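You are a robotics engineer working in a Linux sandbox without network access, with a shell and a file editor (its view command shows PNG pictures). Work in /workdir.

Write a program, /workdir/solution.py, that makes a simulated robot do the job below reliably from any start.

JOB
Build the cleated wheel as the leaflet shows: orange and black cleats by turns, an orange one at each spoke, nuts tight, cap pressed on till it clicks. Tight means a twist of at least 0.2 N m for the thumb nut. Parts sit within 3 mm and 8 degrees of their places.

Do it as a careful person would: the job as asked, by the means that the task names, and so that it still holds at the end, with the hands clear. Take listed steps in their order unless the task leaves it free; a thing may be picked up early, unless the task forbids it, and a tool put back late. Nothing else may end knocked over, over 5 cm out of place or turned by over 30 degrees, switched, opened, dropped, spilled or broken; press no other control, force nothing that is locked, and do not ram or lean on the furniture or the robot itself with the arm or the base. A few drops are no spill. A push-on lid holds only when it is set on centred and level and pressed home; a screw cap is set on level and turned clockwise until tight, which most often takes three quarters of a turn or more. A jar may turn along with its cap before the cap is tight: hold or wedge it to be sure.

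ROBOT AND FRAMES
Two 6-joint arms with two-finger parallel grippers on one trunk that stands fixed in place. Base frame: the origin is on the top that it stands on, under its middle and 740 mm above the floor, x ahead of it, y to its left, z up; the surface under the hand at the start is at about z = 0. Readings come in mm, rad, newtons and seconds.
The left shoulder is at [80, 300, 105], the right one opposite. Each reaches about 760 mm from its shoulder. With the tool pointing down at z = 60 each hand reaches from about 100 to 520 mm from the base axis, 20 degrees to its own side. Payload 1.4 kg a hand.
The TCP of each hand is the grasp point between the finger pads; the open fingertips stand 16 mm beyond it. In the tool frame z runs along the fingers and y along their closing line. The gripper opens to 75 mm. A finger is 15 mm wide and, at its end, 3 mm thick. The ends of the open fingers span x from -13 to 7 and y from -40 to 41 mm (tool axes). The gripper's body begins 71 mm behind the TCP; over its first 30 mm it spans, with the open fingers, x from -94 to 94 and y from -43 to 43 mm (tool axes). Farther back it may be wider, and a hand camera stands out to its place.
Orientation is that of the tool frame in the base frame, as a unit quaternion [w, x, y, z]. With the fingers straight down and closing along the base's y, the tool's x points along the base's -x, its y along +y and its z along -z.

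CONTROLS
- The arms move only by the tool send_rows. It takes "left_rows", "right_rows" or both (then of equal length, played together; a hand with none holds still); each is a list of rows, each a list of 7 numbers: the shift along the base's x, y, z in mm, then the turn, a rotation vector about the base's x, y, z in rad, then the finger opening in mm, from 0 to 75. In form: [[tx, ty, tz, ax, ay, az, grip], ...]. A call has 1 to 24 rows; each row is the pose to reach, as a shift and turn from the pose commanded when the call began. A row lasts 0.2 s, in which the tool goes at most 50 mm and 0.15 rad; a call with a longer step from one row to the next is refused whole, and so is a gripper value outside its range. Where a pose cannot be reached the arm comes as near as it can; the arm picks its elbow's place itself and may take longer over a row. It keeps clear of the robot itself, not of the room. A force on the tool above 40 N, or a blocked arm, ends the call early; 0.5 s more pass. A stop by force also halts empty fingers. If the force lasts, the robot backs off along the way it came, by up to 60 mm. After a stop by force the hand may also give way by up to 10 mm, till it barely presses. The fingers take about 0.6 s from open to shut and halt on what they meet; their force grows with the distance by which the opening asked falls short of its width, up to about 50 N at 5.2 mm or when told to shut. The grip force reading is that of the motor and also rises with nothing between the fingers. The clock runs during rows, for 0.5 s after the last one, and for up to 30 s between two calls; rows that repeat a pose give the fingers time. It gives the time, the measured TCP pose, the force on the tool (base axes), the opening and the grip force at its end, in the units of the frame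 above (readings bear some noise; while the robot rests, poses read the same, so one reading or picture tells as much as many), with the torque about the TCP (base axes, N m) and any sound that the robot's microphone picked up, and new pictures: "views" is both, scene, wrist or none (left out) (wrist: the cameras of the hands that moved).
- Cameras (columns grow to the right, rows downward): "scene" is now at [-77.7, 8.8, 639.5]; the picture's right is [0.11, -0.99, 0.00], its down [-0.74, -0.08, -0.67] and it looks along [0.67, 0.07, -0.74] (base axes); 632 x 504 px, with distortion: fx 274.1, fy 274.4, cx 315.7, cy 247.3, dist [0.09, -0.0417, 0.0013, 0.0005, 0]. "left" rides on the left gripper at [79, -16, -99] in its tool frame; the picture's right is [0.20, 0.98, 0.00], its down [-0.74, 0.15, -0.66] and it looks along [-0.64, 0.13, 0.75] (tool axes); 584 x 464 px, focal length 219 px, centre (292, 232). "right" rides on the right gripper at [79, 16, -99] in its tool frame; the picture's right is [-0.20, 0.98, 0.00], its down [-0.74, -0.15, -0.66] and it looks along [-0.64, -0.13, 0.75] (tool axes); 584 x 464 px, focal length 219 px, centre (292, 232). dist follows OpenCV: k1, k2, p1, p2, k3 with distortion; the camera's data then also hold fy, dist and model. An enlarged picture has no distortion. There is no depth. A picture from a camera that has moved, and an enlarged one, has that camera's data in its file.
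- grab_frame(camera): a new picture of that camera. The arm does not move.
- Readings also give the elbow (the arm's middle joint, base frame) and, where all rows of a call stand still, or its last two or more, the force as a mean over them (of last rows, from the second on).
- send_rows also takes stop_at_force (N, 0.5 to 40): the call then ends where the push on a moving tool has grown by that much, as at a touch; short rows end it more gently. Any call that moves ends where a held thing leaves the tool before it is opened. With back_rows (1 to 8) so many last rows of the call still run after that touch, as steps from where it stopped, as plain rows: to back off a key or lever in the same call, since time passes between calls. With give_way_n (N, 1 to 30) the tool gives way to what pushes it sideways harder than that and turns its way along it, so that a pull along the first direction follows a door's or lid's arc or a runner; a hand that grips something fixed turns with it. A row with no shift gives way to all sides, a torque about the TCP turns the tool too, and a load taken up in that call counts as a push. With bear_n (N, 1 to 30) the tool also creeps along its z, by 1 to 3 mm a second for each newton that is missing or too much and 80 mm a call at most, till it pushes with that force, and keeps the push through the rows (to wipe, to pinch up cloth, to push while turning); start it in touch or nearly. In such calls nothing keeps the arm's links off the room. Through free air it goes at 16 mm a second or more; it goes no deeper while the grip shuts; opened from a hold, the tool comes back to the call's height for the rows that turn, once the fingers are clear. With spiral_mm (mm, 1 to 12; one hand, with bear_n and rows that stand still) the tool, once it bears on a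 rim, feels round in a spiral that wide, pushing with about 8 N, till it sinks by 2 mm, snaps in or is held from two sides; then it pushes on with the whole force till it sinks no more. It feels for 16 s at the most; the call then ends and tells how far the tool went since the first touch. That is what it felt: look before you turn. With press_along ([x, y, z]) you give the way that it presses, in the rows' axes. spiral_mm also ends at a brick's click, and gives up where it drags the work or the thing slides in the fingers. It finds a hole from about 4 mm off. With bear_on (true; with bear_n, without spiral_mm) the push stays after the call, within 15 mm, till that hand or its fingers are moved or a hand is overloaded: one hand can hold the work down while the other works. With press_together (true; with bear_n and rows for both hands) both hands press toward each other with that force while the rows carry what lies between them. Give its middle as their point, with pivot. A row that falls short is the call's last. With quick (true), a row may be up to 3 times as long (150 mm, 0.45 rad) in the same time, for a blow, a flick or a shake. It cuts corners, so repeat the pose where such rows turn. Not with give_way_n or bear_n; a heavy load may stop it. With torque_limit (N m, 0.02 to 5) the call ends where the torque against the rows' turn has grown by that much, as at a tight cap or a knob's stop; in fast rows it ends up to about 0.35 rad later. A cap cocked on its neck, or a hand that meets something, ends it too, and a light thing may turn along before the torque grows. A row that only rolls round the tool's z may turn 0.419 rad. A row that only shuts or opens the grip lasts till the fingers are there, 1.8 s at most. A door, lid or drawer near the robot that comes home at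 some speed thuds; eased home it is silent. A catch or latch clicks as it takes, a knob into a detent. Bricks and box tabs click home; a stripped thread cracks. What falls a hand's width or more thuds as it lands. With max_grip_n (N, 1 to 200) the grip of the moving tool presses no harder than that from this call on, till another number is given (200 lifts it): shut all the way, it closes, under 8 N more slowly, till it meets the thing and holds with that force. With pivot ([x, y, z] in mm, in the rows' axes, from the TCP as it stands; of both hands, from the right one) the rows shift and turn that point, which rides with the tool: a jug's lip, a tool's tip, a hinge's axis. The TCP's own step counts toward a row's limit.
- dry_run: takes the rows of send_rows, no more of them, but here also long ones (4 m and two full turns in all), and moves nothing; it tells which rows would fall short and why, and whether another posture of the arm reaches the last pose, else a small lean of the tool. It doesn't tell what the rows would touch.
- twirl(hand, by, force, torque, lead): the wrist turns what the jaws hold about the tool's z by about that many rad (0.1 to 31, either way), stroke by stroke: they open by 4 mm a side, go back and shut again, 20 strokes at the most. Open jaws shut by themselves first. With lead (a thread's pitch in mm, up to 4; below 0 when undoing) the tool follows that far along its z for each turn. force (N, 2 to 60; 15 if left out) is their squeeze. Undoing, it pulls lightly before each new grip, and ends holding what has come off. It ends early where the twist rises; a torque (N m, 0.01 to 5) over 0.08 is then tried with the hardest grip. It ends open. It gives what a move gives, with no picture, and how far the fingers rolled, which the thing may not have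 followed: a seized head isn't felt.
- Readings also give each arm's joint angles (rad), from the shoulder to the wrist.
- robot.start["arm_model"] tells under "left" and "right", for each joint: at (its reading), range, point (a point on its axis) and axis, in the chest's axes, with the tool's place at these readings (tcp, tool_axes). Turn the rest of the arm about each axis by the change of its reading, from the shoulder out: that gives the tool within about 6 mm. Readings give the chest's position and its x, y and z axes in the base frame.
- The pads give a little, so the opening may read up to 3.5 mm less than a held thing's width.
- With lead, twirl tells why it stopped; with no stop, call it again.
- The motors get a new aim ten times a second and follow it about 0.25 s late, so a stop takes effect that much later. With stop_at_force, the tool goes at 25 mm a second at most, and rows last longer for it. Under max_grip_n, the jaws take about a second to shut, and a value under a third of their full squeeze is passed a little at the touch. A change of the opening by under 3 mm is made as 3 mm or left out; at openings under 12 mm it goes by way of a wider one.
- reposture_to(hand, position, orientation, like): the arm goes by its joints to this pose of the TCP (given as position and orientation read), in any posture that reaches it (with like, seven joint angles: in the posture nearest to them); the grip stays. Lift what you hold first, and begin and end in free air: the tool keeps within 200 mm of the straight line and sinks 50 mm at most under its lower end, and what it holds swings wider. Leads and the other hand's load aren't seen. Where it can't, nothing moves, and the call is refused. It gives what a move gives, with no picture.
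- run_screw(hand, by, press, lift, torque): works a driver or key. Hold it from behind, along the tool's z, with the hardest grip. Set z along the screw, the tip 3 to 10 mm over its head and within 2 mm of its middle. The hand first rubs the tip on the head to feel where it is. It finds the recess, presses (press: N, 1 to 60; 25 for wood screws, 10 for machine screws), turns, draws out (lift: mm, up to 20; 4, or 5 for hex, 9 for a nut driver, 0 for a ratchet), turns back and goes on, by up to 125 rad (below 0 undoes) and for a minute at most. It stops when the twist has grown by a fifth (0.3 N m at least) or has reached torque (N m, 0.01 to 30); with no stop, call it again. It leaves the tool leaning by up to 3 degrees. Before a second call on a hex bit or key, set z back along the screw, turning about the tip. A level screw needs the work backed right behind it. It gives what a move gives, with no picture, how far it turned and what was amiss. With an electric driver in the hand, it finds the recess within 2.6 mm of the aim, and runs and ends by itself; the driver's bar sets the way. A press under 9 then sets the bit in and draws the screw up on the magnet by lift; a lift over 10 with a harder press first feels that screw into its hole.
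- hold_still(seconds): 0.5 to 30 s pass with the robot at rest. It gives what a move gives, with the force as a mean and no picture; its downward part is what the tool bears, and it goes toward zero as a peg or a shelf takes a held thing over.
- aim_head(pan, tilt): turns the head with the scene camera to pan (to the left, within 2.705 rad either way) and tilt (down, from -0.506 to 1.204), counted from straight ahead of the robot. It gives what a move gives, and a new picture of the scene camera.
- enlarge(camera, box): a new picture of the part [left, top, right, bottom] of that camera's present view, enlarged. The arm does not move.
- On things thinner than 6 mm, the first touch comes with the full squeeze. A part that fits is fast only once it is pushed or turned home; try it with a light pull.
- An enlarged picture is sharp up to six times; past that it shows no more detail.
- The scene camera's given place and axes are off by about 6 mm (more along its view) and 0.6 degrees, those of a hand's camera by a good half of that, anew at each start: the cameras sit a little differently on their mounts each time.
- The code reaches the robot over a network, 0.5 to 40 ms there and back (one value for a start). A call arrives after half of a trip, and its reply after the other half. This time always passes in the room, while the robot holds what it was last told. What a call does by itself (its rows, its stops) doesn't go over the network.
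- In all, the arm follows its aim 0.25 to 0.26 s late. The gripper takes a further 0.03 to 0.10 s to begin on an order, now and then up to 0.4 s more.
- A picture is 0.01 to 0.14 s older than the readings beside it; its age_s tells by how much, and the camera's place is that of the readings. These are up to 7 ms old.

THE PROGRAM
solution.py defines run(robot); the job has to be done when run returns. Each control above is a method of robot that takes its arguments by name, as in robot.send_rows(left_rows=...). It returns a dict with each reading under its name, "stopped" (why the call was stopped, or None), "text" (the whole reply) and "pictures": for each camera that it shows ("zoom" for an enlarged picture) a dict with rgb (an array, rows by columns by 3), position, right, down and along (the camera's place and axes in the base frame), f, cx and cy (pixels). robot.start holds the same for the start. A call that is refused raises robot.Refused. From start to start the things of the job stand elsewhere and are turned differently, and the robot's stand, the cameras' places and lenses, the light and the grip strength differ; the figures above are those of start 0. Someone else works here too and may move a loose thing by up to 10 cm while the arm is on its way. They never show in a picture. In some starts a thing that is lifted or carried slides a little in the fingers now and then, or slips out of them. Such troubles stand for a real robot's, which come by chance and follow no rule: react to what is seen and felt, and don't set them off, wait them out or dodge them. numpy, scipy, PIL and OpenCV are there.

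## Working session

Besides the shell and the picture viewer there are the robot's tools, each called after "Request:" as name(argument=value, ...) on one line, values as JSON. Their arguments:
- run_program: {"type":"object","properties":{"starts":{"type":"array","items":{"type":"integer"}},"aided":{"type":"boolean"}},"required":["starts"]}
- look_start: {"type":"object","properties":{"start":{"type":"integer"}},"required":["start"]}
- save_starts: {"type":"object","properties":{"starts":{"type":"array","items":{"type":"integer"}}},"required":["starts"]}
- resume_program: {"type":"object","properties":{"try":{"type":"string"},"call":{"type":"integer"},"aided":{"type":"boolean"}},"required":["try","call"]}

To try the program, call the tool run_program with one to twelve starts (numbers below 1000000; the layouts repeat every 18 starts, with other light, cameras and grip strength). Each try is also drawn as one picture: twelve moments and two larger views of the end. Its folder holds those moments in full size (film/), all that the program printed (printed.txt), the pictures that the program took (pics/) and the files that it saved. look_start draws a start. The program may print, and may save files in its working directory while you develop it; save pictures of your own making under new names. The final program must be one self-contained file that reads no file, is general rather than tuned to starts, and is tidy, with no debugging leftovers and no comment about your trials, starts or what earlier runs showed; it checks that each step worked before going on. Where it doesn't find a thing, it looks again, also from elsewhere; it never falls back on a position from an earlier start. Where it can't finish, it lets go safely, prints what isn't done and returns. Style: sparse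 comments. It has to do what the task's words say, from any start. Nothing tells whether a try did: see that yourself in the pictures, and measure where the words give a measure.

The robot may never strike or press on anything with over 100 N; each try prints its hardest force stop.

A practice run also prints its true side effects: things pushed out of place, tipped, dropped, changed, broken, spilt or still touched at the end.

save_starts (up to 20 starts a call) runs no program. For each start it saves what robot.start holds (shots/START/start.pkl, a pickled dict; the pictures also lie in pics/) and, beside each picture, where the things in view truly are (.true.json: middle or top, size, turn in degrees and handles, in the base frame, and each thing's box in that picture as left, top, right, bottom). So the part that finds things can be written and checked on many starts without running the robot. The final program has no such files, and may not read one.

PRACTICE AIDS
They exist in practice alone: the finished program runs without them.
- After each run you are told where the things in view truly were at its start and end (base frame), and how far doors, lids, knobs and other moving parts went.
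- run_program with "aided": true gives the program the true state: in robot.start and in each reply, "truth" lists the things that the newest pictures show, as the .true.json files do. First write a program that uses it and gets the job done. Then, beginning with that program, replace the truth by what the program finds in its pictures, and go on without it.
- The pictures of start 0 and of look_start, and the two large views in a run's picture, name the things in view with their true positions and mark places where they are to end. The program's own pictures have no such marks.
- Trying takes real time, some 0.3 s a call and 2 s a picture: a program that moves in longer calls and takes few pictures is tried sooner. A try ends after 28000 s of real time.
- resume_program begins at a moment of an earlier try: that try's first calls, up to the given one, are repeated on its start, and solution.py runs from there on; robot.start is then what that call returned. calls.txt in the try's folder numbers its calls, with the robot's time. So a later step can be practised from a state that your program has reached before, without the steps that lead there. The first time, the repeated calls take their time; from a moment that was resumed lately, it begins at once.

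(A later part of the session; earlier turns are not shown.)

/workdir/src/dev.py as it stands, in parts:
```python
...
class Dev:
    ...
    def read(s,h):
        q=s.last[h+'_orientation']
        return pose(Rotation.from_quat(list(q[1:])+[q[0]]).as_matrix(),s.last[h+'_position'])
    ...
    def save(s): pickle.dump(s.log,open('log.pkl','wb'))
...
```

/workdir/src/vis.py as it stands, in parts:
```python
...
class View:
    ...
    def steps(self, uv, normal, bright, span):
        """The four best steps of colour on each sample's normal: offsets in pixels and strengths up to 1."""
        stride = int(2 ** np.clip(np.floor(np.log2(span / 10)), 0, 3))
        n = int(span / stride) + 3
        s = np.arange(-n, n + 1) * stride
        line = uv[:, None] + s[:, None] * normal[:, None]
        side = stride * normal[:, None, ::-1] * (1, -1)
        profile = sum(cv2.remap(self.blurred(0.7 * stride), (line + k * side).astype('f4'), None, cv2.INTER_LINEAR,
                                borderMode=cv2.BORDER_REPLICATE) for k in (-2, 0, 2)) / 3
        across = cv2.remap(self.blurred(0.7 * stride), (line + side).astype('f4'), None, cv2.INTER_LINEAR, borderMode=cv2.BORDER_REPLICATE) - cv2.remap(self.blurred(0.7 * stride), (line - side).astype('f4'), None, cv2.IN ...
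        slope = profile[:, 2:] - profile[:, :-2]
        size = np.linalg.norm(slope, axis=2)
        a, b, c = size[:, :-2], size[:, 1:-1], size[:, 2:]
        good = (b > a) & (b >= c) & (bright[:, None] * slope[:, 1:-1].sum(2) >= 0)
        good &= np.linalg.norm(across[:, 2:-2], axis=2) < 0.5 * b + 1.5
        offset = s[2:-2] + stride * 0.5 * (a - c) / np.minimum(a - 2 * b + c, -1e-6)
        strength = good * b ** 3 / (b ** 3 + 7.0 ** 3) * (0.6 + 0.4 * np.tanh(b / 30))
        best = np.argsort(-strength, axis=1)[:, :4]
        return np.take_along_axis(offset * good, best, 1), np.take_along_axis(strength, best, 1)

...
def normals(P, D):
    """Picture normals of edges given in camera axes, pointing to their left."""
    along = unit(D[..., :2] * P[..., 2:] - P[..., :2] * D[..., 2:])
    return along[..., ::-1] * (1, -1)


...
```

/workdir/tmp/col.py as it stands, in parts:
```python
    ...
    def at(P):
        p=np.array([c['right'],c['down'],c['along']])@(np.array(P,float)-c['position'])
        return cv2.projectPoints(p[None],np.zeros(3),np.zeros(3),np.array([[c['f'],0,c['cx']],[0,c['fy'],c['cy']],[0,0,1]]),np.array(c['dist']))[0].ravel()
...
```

```bash
mkdir -p /workdir/p && cd /workdir/p && cat > 1_geometry.py <<'E'
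"""Builds the cleated wheel: drum, orange cleats, black cleats, clamp plate, thumb nuts, bearing, cap.

Lengths are in mm, angles in rad, poses are 4 x 4 matrices. One Kalman filter holds the errors of the arms and
cameras and the poses of the parts; it is fed by fitting the parts' edges to the pictures.
"""
import itertools

import cv2
import numpy as np
from numpy.linalg import inv, norm, solve
from scipy.optimize import linear_sum_assignment
from scipy.spatial.transform import Rotation

cv2.setNumThreads(1)
X, Y, Z = np.eye(3)
RANDOM = np.random.default_rng(0)


class Trouble(Exception):
    """A step did not go as planned."""


# ---------------------------------------------------------------- geometry

def rot(v):
    v = np.array(v, float)
    return Rotation.from_rotvec(v.reshape(-1, 3)).as_matrix().reshape(*v.shape, 3)


def rotvec(R):
    return Rotation.from_matrix(R.reshape(-1, 3, 3)).as_rotvec().reshape(R.shape[:-1])


def pose(R, p):
    T = np.zeros((*np.broadcast_shapes(np.shape(R)[:-2], np.shape(p)[:-1]), 4, 4))
    T[..., :3, :3], T[..., :3, 3], T[..., 3, 3] = R, p, 1
    return T


def shift(p):
    return pose(np.eye(3), p)


def up(z):
    return shift(np.multiply.outer(z, Z))


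def turn(axis, angle):
    return pose(rot(np.multiply.outer(angle, axis)), (0, 0, 0))


def twist(x):
    return pose(rot(x[..., 3:]), x[..., :3])


def untwist(T):
    return np.concatenate([T[..., :3, 3], rotvec(T[..., :3, :3])], -1)


def apply(T, P):
    return np.asarray(P, float) @ T[..., :3, :3].swapaxes(-1, -2) + T[..., None, :3, 3]


def unit(v):
    return v / np.maximum(norm(v, axis=-1, keepdims=True), 1e-9)


def polar(r, angle):
    return np.stack([r * np.cos(angle), r * np.sin(angle)], -1)


def angles(n):
    return np.arange(n) * 2 * np.pi / n


def circle(r, n=24):
    return polar(r, angles(n))


def turned(points, angle):
    return np.array(points) @ rot(Z * angle)[:2, :2].T


def box(x, y):
    return np.array([(-x, -y), (x, -y), (x, y), (-x, y), (-x, -y)])


def lattice(*axes):
    return np.array(list(itertools.product(*axes)), float)
E
cat > 2_shapes.py <<'E'
# ---------------------------------------------------------------- the parts

CELL = 0.25
THIRDS = np.radians([30, 150, 270])
STUDS = polar(48, THIRDS)
POCKETS = lattice((-75, -25, 25, 75), (-50, 0, 50))
DISC_TOP, STUD_TOP, SPINDLE_TOP = 34.0, 100.5, 119.5


class Shape:
    """A kind of part: edges to fit, a height field that hides them, colours to find it by, solids to keep clear of."""

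    def __init__(self, name, reach, pitch, middle=(0, 0, 0), period=0.0):
        self.name, self.reach, self.pitch, self.period = name, reach, pitch, period
        self.middle = np.array(middle, float)
        axis = np.arange(-reach, reach + CELL, CELL, dtype='f4')
        self.x, self.y = axis[:, None], axis[None]
        self.low = np.full((len(axis), len(axis)), 1e3, 'f4')
        self.high = -self.low
        self.span = (0, 0)
        self.edges = np.zeros((0, 7))
        self.tubes, self.colours, self.solids = [], [], []
        self.grips, self.widths, self.costs = np.zeros((0, 4, 4)), np.zeros(0), np.zeros(0)

    def fill(self, mask, low, high):
        mask = cv2.erode(mask.astype('u1'), np.ones((3, 3), 'u1'), borderValue=0) > 0
        self.low = np.where(mask, np.minimum(self.low, low + CELL), self.low).astype('f4')
        self.high = np.where(mask, np.maximum(self.high, high - CELL), self.high).astype('f4')
        self.span = (self.low.min(), self.high.max())

    def within(self, r, at=(0, 0)):
        return np.hypot(self.x - at[0], self.y - at[1]) < r

    def inside(self, outline):
        corners = np.round((np.array(outline)[:, ::-1] + self.reach) / CELL).astype('i4')
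        return cv2.fillPoly(np.zeros(self.low.shape, 'u1'), [corners], 1) > 0

    def add(self, P, D, bright):
        """bright is 1 or -1 where the picture is brighter left or right of the edge, seen from above."""
        self.edges = np.vstack([self.edges, np.c_[P, np.broadcast_to(D, P.shape), np.full(len(P), bright)]])

    def line(self, a, b, bright=0):
        a, b = np.array(a, float), np.array(b, float)
        length = norm(b - a)
        n = max(1, int(length / self.pitch + 0.37))
        trim = min(0.6 / length, 0.4)
        self.add(a + np.outer(trim + (1 - 2 * trim) * (np.arange(n) + 0.5) / n, b - a), unit(b - a), bright)

    def outline(self, corners, z, bright=0):
        for a, b in zip(corners[:-1], corners[1:]):
            self.line((*a, z), (*b, z), bright)

    def ring(self, r, z, at=(0, 0), bright=0):
        a = angles(max(10, int(2 * np.pi * r / self.pitch)))
        self.add(np.c_[polar(r, a) + at, 0 * a + z], np.c_[-np.sin(a), np.cos(a), 0 * a], bright)

    def tube(self, r, low, high, at=(0, 0)):
        n = max(1, int((high - low) / self.pitch + 0.37))
        self.tubes += [(*at, low + (high - low) * (i + 0.5) / n, r) for i in range(n)]

    def solid(self, low, high, r=0, half=(0, 0), at=(0, 0), lean=0.0):
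        self.solids.append((turn(Y, lean) @ shift((*at, (low + high) / 2)), (*half, (high - low) / 2, r)))

    def grip(self, point, width, yaws, tilts, pad=10, cost=0.0):
        """Tool poses that put the pads, at pad mm beyond the TCP, on either side of the point."""
        yaw, tilt = lattice(yaws, np.radians(tilts)).T
        self.grips = np.vstack([self.grips, shift(point) @ turn(Z, yaw) @ turn(Y, np.pi - tilt) @ up(-pad)])
        self.widths = np.r_[self.widths, 0 * yaw + width]
        self.costs = np.r_[self.costs, cost + 4 * tilt ** 2 + abs(tilt)]

    def samples(self, eye):
        if not self.tubes:
            return self.edges
        tubes = np.array(self.tubes)
        out = eye[:2] - tubes[:, :2]
        toward = np.arctan2(out[:, 1], out[:, 0])
        swing = np.arccos(np.minimum(tubes[:, 3] / norm(out, axis=1), 1))
        rest = np.tile([0, 0, 1, 0], (len(tubes), 1))
        sides = [np.c_[tubes[:, :2] + polar(tubes[:, 3], toward + s * swing), tubes[:, 2], rest] for s in (1, -1)]
        return np.vstack([self.edges, *sides])

    def holds(self, P):
        i = np.clip(((P[..., :2] + self.reach) / CELL + 0.5).astype(int), 0, len(self.x) - 1)
        return (P[..., 2] > self.low[i[..., 0], i[..., 1]]) & (P[..., 2] < self.high[i[..., 0], i[..., 1]])

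    def hides(self, P, eye):
        ray = unit(eye - P) + 1e-9
        bounds = np.array([[-self.reach, -self.reach, self.span[0]], [self.reach, self.reach, self.span[1]]])
        cuts = (bounds[:, None] - P) / ray
        near = np.maximum(cuts.min(0).max(1), 0.6)
        far = np.minimum(cuts.max(0).min(1), norm(eye - P, axis=1))
        hidden = far > near
        t = near[hidden, None] + np.outer((far - near)[hidden], np.linspace(0, 1, 60) ** 1.4)
        hidden[hidden] = self.holds(P[hidden, None] + t[..., None] * ray[hidden, None]).any(1)
        return hidden

    def corners(self):
        """Points round the upper and lower rims of the solids."""
        rims = []
        for T, (x, y, z, r) in self.solids:
            rim = circle(r, 16 if r > 30 else 8) if r else box(x, y)[:4]
            rims += [apply(T, np.c_[rim, np.full(len(rim), h)]) for h in (-z, z)]
        return np.vstack(rims)


def stand_shape():
    s = Shape('stand', 76, 3, (0, 0, 50), 2 * np.pi)
    s.outline(box(69.6, 69.6), 7.9)
    s.outline(box(69.6, 69.6), 1)
    s.fill(s.inside(box(69.6, 69.6)), 0, 7.9)
    for bolt in box(59.07, 59.07)[:4]:
        s.outline(polar(5.3, np.radians(np.arange(30, 391, 60))) + bolt, 10.2, 1)
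    s.ring(75.7, DISC_TOP, bright=1)
    s.ring(75.8, 29)
    s.fill(s.within(75.7), 29, DISC_TOP)
    s.ring(19, 77.5)
    s.ring(17, 79.5)
    s.fill(s.within(17), 0, 79.5)
    s.pitch = 2
    posts = [(19, DISC_TOP, 77.5, (0, 0)), (4.9, 79.5, SPINDLE_TOP - 1.5, (0, 0))]
    for r, low, high, at in posts + [(3, DISC_TOP, STUD_TOP - 1.5, at) for at in STUDS]:
        s.ring(r, low, at)
        s.tube(r, low, high, at)
        s.fill(s.within(r, at), 0, high)
        s.solid(0, high + 2, r, at=at)
    s.ring(3.9, SPINDLE_TOP)
    for at in STUDS:
        s.ring(1.87, STUD_TOP, at)
    s.solid(0, 10, half=(70, 70))
    s.solid(0, DISC_TOP, 76)
    s.colours = [('pale', 34, np.vstack([circle(35), circle(62)])), ('not pale', 34, circle(88)),
                 ('blue', 8, np.vstack([box(66, 50)[:4], box(50, 66)[:4], box(66, 66)[:4]]))]
    return s


def drum_shape():
    s = Shape('drum', 76, 3.5, (0, 0, 23), 2 * np.pi / 3)
    half = np.array([(65.4, 6.38), (70.7, 6.38), (70.7, 3.43)])
    arc = polar(74.93, np.linspace(0.0458, np.pi / 6 - 0.0458, 5))
    segment = np.vstack([half, arc, turned(half[::-1] * (1, -1), np.pi / 6)])
    wall = s.within(65.7) & ~s.within(61.85) | s.within(26) & ~s.within(19.45)
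    for a in angles(12):
        outline = turned(segment, a)
        wall |= s.inside(outline)
        s.outline(outline, 46, 1)
        s.outline(turned([(65.4, -4), (65.4, 4)], a), 46, 1)
        s.outline(outline[3:8], 0)
        for corner in outline[[3, 7]]:
            s.line((*corner, 3), (*corner, 43))
        s.solids.append((turn(Z, a) @ shift((68, 0, 23)), (7, 20, 23, 0)))
    s.fill(wall, 0, 46)
    s.ring(61.85, 46, bright=-1)
    s.ring(26, 45.7, bright=1)
    s.ring(19.45, 45.7, bright=-1)
    s.pitch = 2
    for a, at in zip(THIRDS, STUDS):
        s.ring(3.4, 27.7, at, -1)
        s.ring(8, 27.7, at, 1)
        for side in ([(27, -3), (40, -3)], [(40, 3), (27, 3)]):
            s.outline(turned(side, a), 27.7, 1)
        s.fill((s.within(8, at) | s.inside(turned(box(19, 3) + (44, 0), a))) & ~s.within(3.4, at), 18, 27.7)
    s.solid(0, 46, 26)
    s.solid(18, 28, 62)
    s.colours = [('pale', 46, circle(68)), ('pale', 46, circle(22)), ('not pale', 46, circle(92)),
                 ('not pale', 40, np.vstack([polar(40, THIRDS + a) for a in (0.7, 1.05, 1.4)]))]
    s.grip((0, 0, 40), 52, angles(36), (0, 10, 20, 28, 35), pad=8)
    return s


def cleat_shape(name, length, colour):
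    s = Shape(name, 26, 1.5, (length / 2, 0, 22.5), 2 * np.pi)
    half = np.array([(0, -5.87), (3.8, -5.87), (3.8, -2.76), (10.1, -2.76), (10.1, -7), (length, -3.5)])
    outline = np.vstack([half, half[::-1] * (1, -1), half[:1]])
    s.outline(outline, 45)
    s.outline(outline, 0)
    s.fill(s.inside(outline), 0, 45)
    s.pitch = 2.5
    for corner in outline[[0, 1, 4, 5, 6, 7, 10, 11]]:
        s.line((*corner, 1), (*corner, 44))
    s.solid(0, 45, half=(length / 2, 7), at=(length / 2, 0))
    s.colours = [(colour, 45, [(2, -3), (2, 3), (7, 0), (13, -3), (13, 3), (length - 3, 0)])]
    s.grip((10, 0, 37), 14, (0, np.pi), range(-20, 41, 10))
    s.grip((length / 2, 0, 37), length, (-np.pi / 2, np.pi / 2), range(-20, 41, 10))
    return s


def rack_shape():
    s = Shape('cleat holder', 103, 4, (0, 0, 10), 2 * np.pi)
    s.outline(box(99.6, 74.8), 4)
    s.solid(0, 4, half=(100, 75))
    for at in POCKETS:
        outer, inner = box(15.9, 10.9) + at, box(13.5, 8) + at
        s.outline(outer, 12.7, 1)
        s.outline(inner, 12.7, -1)
        s.fill(s.inside(outer) & ~s.inside(inner), 4, 12.7)
    s.solid(0, 13, half=(91, 61))
    s.colours = [('orange', 38, POCKETS[:6]), ('dark', 38, POCKETS[6:]),
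                 ('not table', 4, lattice((-94, -50, 0, 50, 94), (-68, -25, 25, 68))),
                 ('not dark', 4, lattice((-50, 0, 50), (-68, -25, 25, 68)))]
    return s


def plate_shape():
    s = Shape('clamp plate', 77, 3, (0, 0, 4), 2 * np.pi / 3)
    disc = s.within(76) & ~s.within(14.43)
    for r, z in ((76, 4), (76, 0.3), (18.9, 15.5), (14.43, 15.5), (14.43, 0.3)):
        s.ring(r, z)
    windows = polar(-45.7, THIRDS)
    for r, at in [(14.15, at) for at in windows] + [(3.7, at) for at in STUDS]:
        s.ring(r, 4, at)
        s.ring(r, 0.3, at)
        disc &= ~s.within(r, at)
    s.fill(disc, 0, 4)
    s.fill(disc & s.within(18.9), 0, 15.5)
    s.solid(0, 4, 76)
    s.solid(0, 16, 19)
    s.colours = [('blue', 4, circle(68)), ('blue', 4, circle(27)), ('not blue', 4, circle(86)),
                 ('not blue', 4, np.vstack([circle(7, 6) + at for at in windows]))]
    s.grip((0, 0, 11.5), 38, angles(36), (0, 10, 20, 28, 35, 42), pad=11)
    return s


def round_shape(name, steps, rings, colours, pitch=1.5):
    """A turned part from its steps (radius, low, high) and the rings (radius, height, bright) that show on it."""
    s = Shape(name, steps[-1][0] + 1, pitch, (0, 0, steps[-1][2] / 2))
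    for r, low, high in steps:
        s.tube(r, low + 1, high - 1)
        s.fill(s.within(r), low, high - 1)
        s.solid(low, high, r)
    for r, z, bright in rings:
        s.ring(r, z, bright=bright)
    s.colours = colours
    return s


def leaflet_shape():
    s = Shape('leaflet', 1, 1, period=2 * np.pi)
    s.solid(0, 300, half=(3, 212), lean=0.52)
    s.solid(0, 200, half=(50, 212), at=(165, 0))
    across = np.linspace(-200, 200, 21)
    s.colours = [('pale', 8, lattice([5], across)), ('pale', 100, lattice([57], across)),
                 ('table', 0, lattice([-12], across)), ('not pale', 8, lattice([0, 15], (-235, -225, 225, 235)))]
    return s


def finger_shape():
    """In these axes x is the tool's x, y runs along the finger and z out from its pad."""
    s = Shape('finger', 72, 2)
    inner = [(5.9, 14.1), (-5, 13.9), (-20, 0.4), (-35, -17.9), (-47.3, -32.2), (-55.2, -42.3)]
    inner = [(x, y, 0.046 * (12.5 - y)) for x, y in inner]
    outer = [inner[0], (5.8, 14.1, 2.9), (5.5, -12.4, 7.8), (6, -49.1, 22.7)]
    for a, b in [*zip(inner, inner[1:]), *zip(outer, outer[1:])]:
        s.line(a, b)
    face = s.inside([corner[:2] for corner in inner] + [(-60, -70), (6, -70)])
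    s.fill(face, 0.046 * (12.5 - s.y), np.interp(s.y, (-49, -12.4, 14), (22.7, 7.8, 2.9)))
    return s


def mount_shape():
    s = Shape('robot', 1, 1)
    s.solid(0, 30, 52)
    s.solid(0, 700, 36)
    for y in (-300, 300):
        s.solid(0, 10, half=(40, 102), at=(60, y))
        s.solid(0, 140, 48, at=(60, y))
    return s


STAND, DRUM, RACK, PLATE = stand_shape(), drum_shape(), rack_shape(), plate_shape()
LEAFLET, FINGER, MOUNT = leaflet_shape(), finger_shape(), mount_shape()
ORANGE, BLACK = cleat_shape('orange cleat', 25, 'orange'), cleat_shape('black cleat', 19, 'dark')
NUT = round_shape('thumb nut', [(7.8, 0, 16), (12.8, 15, 25)],
                  [(12.35, 25, 0), (3.1, 25, 0), (12.8, 15, 0), (7.8, 0.5, 0)],
                  [('brass', 24, circle(8)), ('not brass', 24, circle(32))])
BEARING = round_shape('bearing', [(14, 0, 13), (18, 12.5, 22)],
                      [(18, 21, 0), (13.4, 22, -1), (8, 22, 1), (5.3, 21, -1), (18, 12.5, 0), (14, 0.5, 0)],
                      [('drab', 22, np.vstack([circle(7), circle(11), circle(14)])), ('table', 16, circle(36))], 2)
CAP = round_shape('cap', [(13, 0, 16)], [(10.2, 16, 0), (13, 12.3, 0), (13, 0.5, 0)],
                  [('red', 15, circle(7)), ('not red', 15, circle(30))])
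NUT.grip((0, 0, 20), 26, angles(24), [0])
BEARING.grip((0, 0, 18), 36, angles(24), (0, 10, 20, 28, 35, 42), pad=11)
CAP.grip((0, 0, 8), 26, angles(24), (0, 10, 20, 28, 35))
E
cat > 3_vision.py <<'E'
# ---------------------------------------------------------------- pictures

TABLE_COLOUR = (110, 140, 132)
GRID_STEP = 4
GRID = np.stack(np.meshgrid(np.arange(-500, 900, GRID_STEP), np.arange(-900, 900, GRID_STEP), 0, indexing='ij'), -1)[:, :, 0]


class View:
    """A picture without distortion, and its pinhole. gain evens out the camera's brightness and colour cast."""

    def __init__(self, picture, gain=None):
        rgb = np.ascontiguousarray(picture['rgb'], 'u1')
        self.f = float(picture['f'])
        self.centre = np.array([picture['cx'], picture['cy']]) - 0.5
        self.size = np.array(rgb.shape[1::-1])
        self.lens = np.array([[self.f, 0, self.centre[0]], [0, self.f, self.centre[1]], [0, 0, 1]])
        self.distortion = np.array(picture.get('dist', np.zeros(5)), float)
        if self.distortion.any():
            rgb = cv2.undistort(rgb, self.lens, self.distortion)
        if gain is None:
            red, green, blue = rgb.transpose(2, 0, 1)
            table = rgb[(green > 1.1 * red) & (green > 0.9 * blue) & (green > 50)]
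            gain = TABLE_COLOUR / np.median(table, 0) if len(table) > 500 else np.ones(3)
        self.gain = gain
        self.rgb = (rgb * gain).astype('f4')
        u, _, v = np.linalg.svd(np.array([picture['right'], picture['down'], picture['along']]).T)
        self.given = pose(u @ v, picture['position'])
        self.tone = np.sqrt(self.rgb + 10) * 10
        self.blurs, self.maps, self.masks = {}, {}, {}

    def pixel(self, P):
        return self.f * P[..., :2] / np.maximum(P[..., 2:], 1.0) + self.centre

    def shows(self, P, margin=4):
        uv = self.pixel(P)
        return (P[..., 2] > 1) & (uv > margin).all(-1) & (uv < self.size - 1 - margin).all(-1)

    def blurred(self, sigma):
        if sigma not in self.blurs:
            self.blurs[sigma] = cv2.GaussianBlur(self.tone, (0, 0), sigma)
        return self.blurs[sigma]

    def mask(self, colour):
        if not self.masks:
            h, s, v = cv2.split(cv2.cvtColor(cv2.GaussianBlur(self.rgb, (0, 0), 0.6), cv2.COLOR_RGB2HSV))
            table = (abs(h - 160) < 32) & (s > 0.08) & (s < 0.42) & (v > 55)
            self.masks = {'table': table,
                          'orange': (abs(h - 22) < 10) & (s > 0.5) & (v > 55),
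                          'brass': (abs(h - 51) < 19) & (s > 0.5) & (v > 45),
                          'red': (abs(h - 178) > 166) & (s > 0.5) & (v > 55),
                          'blue': (abs(h - 218) < 22) & (s > 0.22) & (v > 30),
                          'pale': (s < 0.36) & (v > 115) & ((h < 90) | (s < 0.06)),
                          'dark': v < 68,
                          'drab': ~table & ((s < 0.4) | (v < 45))}
        return ~self.masks[colour[4:]] if colour.startswith('not ') else self.masks[colour]

    def steps(self, uv, normal, bright, span):
        """The four best steps of colour on each sample's normal: offsets in pixels and strengths up to 1."""
        stride = int(2 ** np.clip(np.floor(np.log2(span / 10)), 0, 3))
        n = int(span / stride) + 3
        s = np.arange(-n, n + 1) * stride
        line = uv[:, None] + s[:, None] * normal[:, None]
        side = stride * normal[:, None, ::-1] * (1, -1)
        lines = [cv2.remap(self.blurred(0.7 * stride), (line + k * side).astype('f4'), None, cv2.INTER_LINEAR,
                           borderMode=cv2.BORDER_REPLICATE) for k in range(-2, 3)]
        profile = sum(lines) / 5
        slope = profile[:, 2:] - profile[:, :-2]
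        size = norm(slope, axis=2)
        a, b, c = size[:, :-2], size[:, 1:-1], size[:, 2:]
        good = (b > a) & (b >= c) & (bright[:, None] * slope[:, 1:-1].sum(2) >= 0)
        good &= norm((lines[3] - lines[1])[:, 2:-2], axis=2) < 0.5 * b + 1.5
        offset = s[2:-2] + stride * 0.5 * (a - c) / np.minimum(a - 2 * b + c, -1e-6)
        strength = good * b ** 3 / (b ** 3 + 7.0 ** 3) * (0.6 + 0.4 * np.tanh(b / 30))
        best = np.argsort(-strength, axis=1)[:, :4]
        return np.take_along_axis(offset * good, best, 1), np.take_along_axis(strength, best, 1)

    def edge_maps(self, scale):
        """Nearness to an edge for each of eight directions of its normal, in cells of scale pixels."""
        if not self.maps:
            gx, gy = (cv2.Sobel(self.blurred(1.2), -1, *way) / 4 for way in ((1, 0), (0, 1)))
            xx, yy, xy = (np.einsum('ijk,ijk->ij', a, b) for a, b in ((gx, gx), (gy, gy), (gx, gy)))
            angle = np.arctan2(2 * xy, xx - yy)
            strength = (xx + yy) ** 1.5 / ((xx + yy) ** 1.5 + 5.0 ** 3)
            self.maps[0] = [(strength * np.maximum(np.cos(angle - float(a)), 0) ** 2).astype('f4') for a in angles(8)]
        if scale not in self.maps:
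            cell = np.ones((scale + 1, scale + 1), 'u1')
            maps = np.array([cv2.GaussianBlur(cv2.dilate(m, cell)[::scale, ::scale], (0, 0), 0.8) for m in self.maps[0]])
            self.maps[scale] = maps - 0.5 * maps.mean(0)
        return self.maps[scale]

    def rate(self, edges, poses, blur):
        """How well the edges lie on the picture's, within about blur pixels, at each of many poses."""
        edges = edges[::len(edges) // 200 + 1].astype('f4')
        scale = int(2 ** np.clip(np.round(np.log2(blur)), 1, 4))
        scores = []
        for T in np.array_split(poses.astype('f4'), len(poses) // 500 + 1):
            R = T[:, :3, :3].swapaxes(1, 2)
            P = edges[:, :3] @ R + T[:, None, :3, 3]
            n = normals(P, edges[:, 3:6] @ R)
            k = np.round(np.arctan2(n[..., 1], n[..., 0]) * 8 / np.pi).astype(int) % 8
            uv = (np.clip(self.pixel(P) + scale / 2, 0, self.size - 1) / scale).astype(int)
            scores.append((self.edge_maps(scale)[k, uv[..., 1], uv[..., 0]] * self.shows(P)).mean(1))
        return np.concatenate(scores)

    def fit(self, edges, T, x, prior, widths):
        """Changes x till the edges at T @ twist(x) lie on the picture's, searching ever narrower widths in mm.

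        prior is the information on x about zero. Gives x, the picture's information on it and each edge's support.
        """
        x = np.array(x, float)
        for width in widths:
            near = T @ twist(x + 1e-5 * np.eye(7, 6, -1))
            P = apply(near, edges[:, :3])
            uv, n = self.pixel(P), normals(P[0], edges[:, 3:6] @ near[0, :3, :3].T)
            J = ((uv[1:] - uv[0]) * n).sum(2).T / 1e-5
            sigma = max(width * self.f / max(np.median(P[0, :, 2]), 30), 0.8)
            offset, strength = self.steps(uv[0], n, edges[:, 6], 2.5 * sigma)
            first = x
            for _ in range(4):
                gap = offset - (J @ (x - first))[:, None]
                w = strength * np.exp(-0.5 * (gap / sigma) ** 2)
                support = w.max(1)
                w = w * w / np.maximum(support[:, None], 1e-9)
                w /= (w.sum(1, keepdims=True) + 0.25) * sigma ** 2 * (1 + len(edges) / 60)
                info = J.T @ (w.sum(1)[:, None] * J)
                x = x + solve(info + prior, J.T @ (w * gap).sum(1) - prior @ x)
        return x, info, support


def normals(P, D):
    """Picture normals of edges given in camera axes, pointing to their left."""
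    along = unit(D[..., :2] * P[..., 2:] - P[..., :2] * D[..., 2:])
    return np.stack([along[..., 1], -along[..., 0]], -1)


def overhead(view, camera, mask, z):
    """A mask of the picture as it falls on the level plane at height z."""
    uv = view.pixel(apply(inv(camera), (GRID + z * Z).reshape(-1, 3))).reshape(*GRID.shape[:2], 2)
    return cv2.remap(mask.astype('f4'), np.clip(uv, -9, 9999).astype('f4'), None, cv2.INTER_LINEAR)


def spots(view, camera, shape, open_view, count):
    """The poses on the table at which the picture's colours are most like the shape's, with their scores."""
    layers = [overhead(view, camera, np.where(open_view, view.mask(colour), 0.7 * colour.startswith(('not', 'table'))), z)
              for colour, z, _ in shape.colours]
    best, best_yaw = np.zeros((2, *GRID.shape[:2]))
    for yaw in np.arange(0, shape.period - 1e-6, np.radians(5)) if shape.period else [0]:
        score = 1
        for layer, (_, _, points) in zip(layers, shape.colours):
            cells = np.round(turned(points, yaw) / GRID_STEP).astype(int)
            half = abs(cells).max()
            kernel = np.zeros((2 * half + 1, 2 * half + 1), 'f4')
            np.add.at(kernel, tuple((cells + half).T), 1 / len(cells))
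            score = score * cv2.filter2D(layer, -1, kernel, borderType=cv2.BORDER_CONSTANT)
        best_yaw[score > best] = yaw
        best = np.maximum(best, score)
    found = []
    for _ in range(count):
        i = np.unravel_index(best.argmax(), best.shape)
        found.append((best[i], shift(GRID[i]) @ turn(Z, best_yaw[i])))
        best[norm(GRID - GRID[i], axis=2) < 24] = 0
    return found
E
cat > /workdir/tools/load.py <<'E'
import glob,sys,types,os
def load(upto='9'):
    m=types.ModuleType('sol'); sys.modules['sol']=m
    for f in sorted(glob.glob('/workdir/p/[0-9]*.py')):
        if os.path.basename(f)[0]<=upto: exec(compile(open(f).read(),f,'exec'),m.__dict__)
    return m
E
cd /workdir; cat > tmp/det.py <<'E'
import sys,pickle,json,time; sys.path.insert(0,'tools')
from load import load; load('3')
from sol import *
np.set_printoptions(precision=2,suppress=True,linewidth=190)
N={'wheel drum':DRUM,'clamp plate':PLATE,'flanged bearing':BEARING,'thumb nut':NUT,'hub cap':CAP,'cleat holder':RACK}
ims=[]
for k in range(18):
    s=pickle.load(open(f'shots/{k}/start.pkl','rb')); v=View(s['pictures']['scene']); C=v.given; t=time.time()
    op=np.ones(v.size[::-1],'u1')
    sc,L=spots(v,C,LEAFLET,op>0,1)[0]
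    q=v.pixel(apply(inv(C)@L,LEAFLET.corners())); cv2.fillConvexPoly(op,cv2.convexHull(q.astype('i4')),0)
    im=v.rgb.clip(0,255).astype('u1').copy(); cv2.polylines(im,[cv2.convexHull(q.astype('i4'))],True,(255,0,0))
    line=f'{k} L{sc:.2f}'
    for sh,n in ((STAND,1),(DRUM,1),(RACK,1),(PLATE,1),(NUT,3),(BEARING,1),(CAP,1)):
        f=spots(v,C,sh,op>0,n+1); line+=f' {sh.name[-5:]} '+' '.join(f'{a:.2f}' for a,_ in f)
        for a,T in f[:n]:
            if a>.03:
                for p in v.pixel(apply(inv(C)@T,sh.corners())): cv2.circle(im,tuple(p.astype(int).tolist()),1,(255,0,255),-1)
    m=overhead(v,C,v.mask('table'),0)>.5; m=cv2.morphologyEx(m.astype('u1'),cv2.MORPH_OPEN,np.ones((5,5),'u1'))>0
    r=cv2.minAreaRect(GRID[m][:,:2].astype('f4'))
    print(line,np.round(np.hstack(r)),f'{time.time()-t:.1f}s'); ims.append(cv2.resize(im,None,fx=.5,fy=.5,interpolation=cv2.INTER_AREA))
from PIL import Image
Image.fromarray(np.vstack([np.hstack(ims[i:i+6]) for i in (0,6,12)])).save('tmp/a.png')
E
python3 tmp/det.py
```

```text
0 L0.83 stand 0.49 0.18 drum 0.87 0.25 older 0.84 0.62 plate 0.10 0.08 b nut 1.00 0.98 0.37 0.22 aring 1.00 0.83 cap 1.00 0.06 [ 349.   30. 1309.  801.   89.] 8.8s
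1 L0.80 stand 0.52 0.27 drum 0.97 0.25 older 0.73 0.47 plate 0.03 0.03 b nut 1.00 0.81 0.12 0.09 aring 1.00 0.82 cap 1.00 0.10 [ 331.   21. 1307.  791.   90.] 9.4s
2 L0.79 stand 0.58 0.27 drum 0.96 0.22 older 0.72 0.59 plate 0.53 0.36 b nut 1.00 0.71 0.68 0.36 aring 1.00 0.80 cap 1.00 0.10 [ 334.   19. 1297.  786.   90.] 8.0s
3 L0.82 stand 0.49 0.31 drum 0.86 0.26 older 0.75 0.45 plate 0.63 0.38 b nut 1.00 0.80 0.70 0.69 aring 1.00 0.85 cap 1.00 0.11 [ 343.   22.  810. 1325.    0.] 10.2s
4 L0.50 stand 0.52 0.22 drum 1.00 0.28 older 0.88 0.44 plate 0.32 0.23 b nut 1.00 0.27 0.15 0.04 aring 0.78 0.76 cap 0.99 0.07 [ 342.   10. 1300.  796.   90.] 10.1s
5 L0.77 stand 0.48 0.18 drum 0.99 0.27 older 0.85 0.66 plate 1.00 0.33 b nut 0.98 0.97 0.97 0.37 aring 0.99 0.73 cap 1.00 0.00 [ 296.  -98.  800. 1332.   45.] 9.9s
6 L0.52 stand 0.50 0.32 drum 0.87 0.25 older 0.96 0.71 plate 0.04 0.04 b nut 1.00 0.73 0.48 0.25 aring 1.00 0.85 cap 1.00 0.10 [ 342.   26. 1301.  791.   90.] 10.6s
7 L0.84 stand 0.49 0.25 drum 0.94 0.23 older 0.68 0.32 plate 0.24 0.16 b nut 0.99 0.98 0.34 0.20 aring 0.93 0.80 cap 1.00 0.02 [ 327.   27.  783. 1301.    0.] 10.4s
8 L0.75 stand 0.48 0.29 drum 0.90 0.28 older 0.61 0.40 plate 0.63 0.37 b nut 0.99 0.99 0.52 0.14 aring 1.00 0.76 cap 0.98 0.09 [ 340.   26. 1300.  792.   90.] 10.6s
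9 L0.79 stand 0.55 0.15 drum 0.94 0.23 older 0.38 0.30 plate 1.00 0.32 b nut 1.00 0.98 0.21 0.17 aring 0.98 0.76 cap 1.00 0.04 [ 278. -220.  772. 1280.    0.] 9.1s
10 L0.68 stand 0.51 0.27 drum 0.93 0.25 older 0.72 0.33 plate 0.62 0.37 b nut 1.00 0.47 0.32 0.27 aring 1.00 0.80 cap 1.00 0.11 [ 324.   28. 1312.  784.   90.] 7.8s
11 L0.76 stand 0.41 0.15 drum 0.86 0.31 older 0.98 0.71 plate 1.00 0.32 b nut 1.00 0.97 0.97 0.36 aring 0.95 0.74 cap 1.00 0.08 [ 298. -110.  798. 1324.   45.] 7.8s
12 L0.74 stand 0.44 0.20 drum 0.96 0.23 older 0.89 0.36 plate 0.10 0.09 b nut 1.00 0.74 0.69 0.51 aring 0.79 0.78 cap 1.00 0.05 [ 332.   12. 1320.  800.   90.] 6.3s
13 L0.76 stand 0.47 0.16 drum 0.93 0.28 older 0.27 0.25 plate 1.00 0.33 b nut 0.95 0.22 0.15 0.14 aring 0.99 0.78 cap 1.00 0.02 [ 296. -226. 1308.  792.   90.] 6.3s
14 L0.60 stand 0.48 0.31 drum 0.84 0.25 older 0.84 0.73 plate 0.03 0.03 b nut 1.00 0.98 0.52 0.21 aring 0.90 0.79 cap 1.00 0.14 [ 336.   36. 1304.  792.   90.] 6.9s
15 L0.61 stand 0.50 0.17 drum 0.86 0.24 older 0.71 0.53 plate 0.71 0.33 b nut 0.98 0.21 0.14 0.07 aring 1.00 0.77 cap 1.00 0.10 [ 332.   36. 1296.  784.   90.] 7.6s
16 L0.57 stand 0.47 0.27 drum 0.90 0.23 older 0.75 0.56 plate 0.02 0.02 b nut 1.00 0.81 0.37 0.30 aring 0.82 0.81 cap 0.99 0.06 [ 336.   12. 1320.  800.   90.] 7.0s
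17 L0.72 stand 0.47 0.24 drum 0.95 0.25 older 0.95 0.65 plate 0.25 0.20 b nut 1.00 0.99 0.67 0.42 aring 1.00 0.86 cap 1.00 0.09 [ 334.   28.  804. 1320.    0.] 6.7s
```

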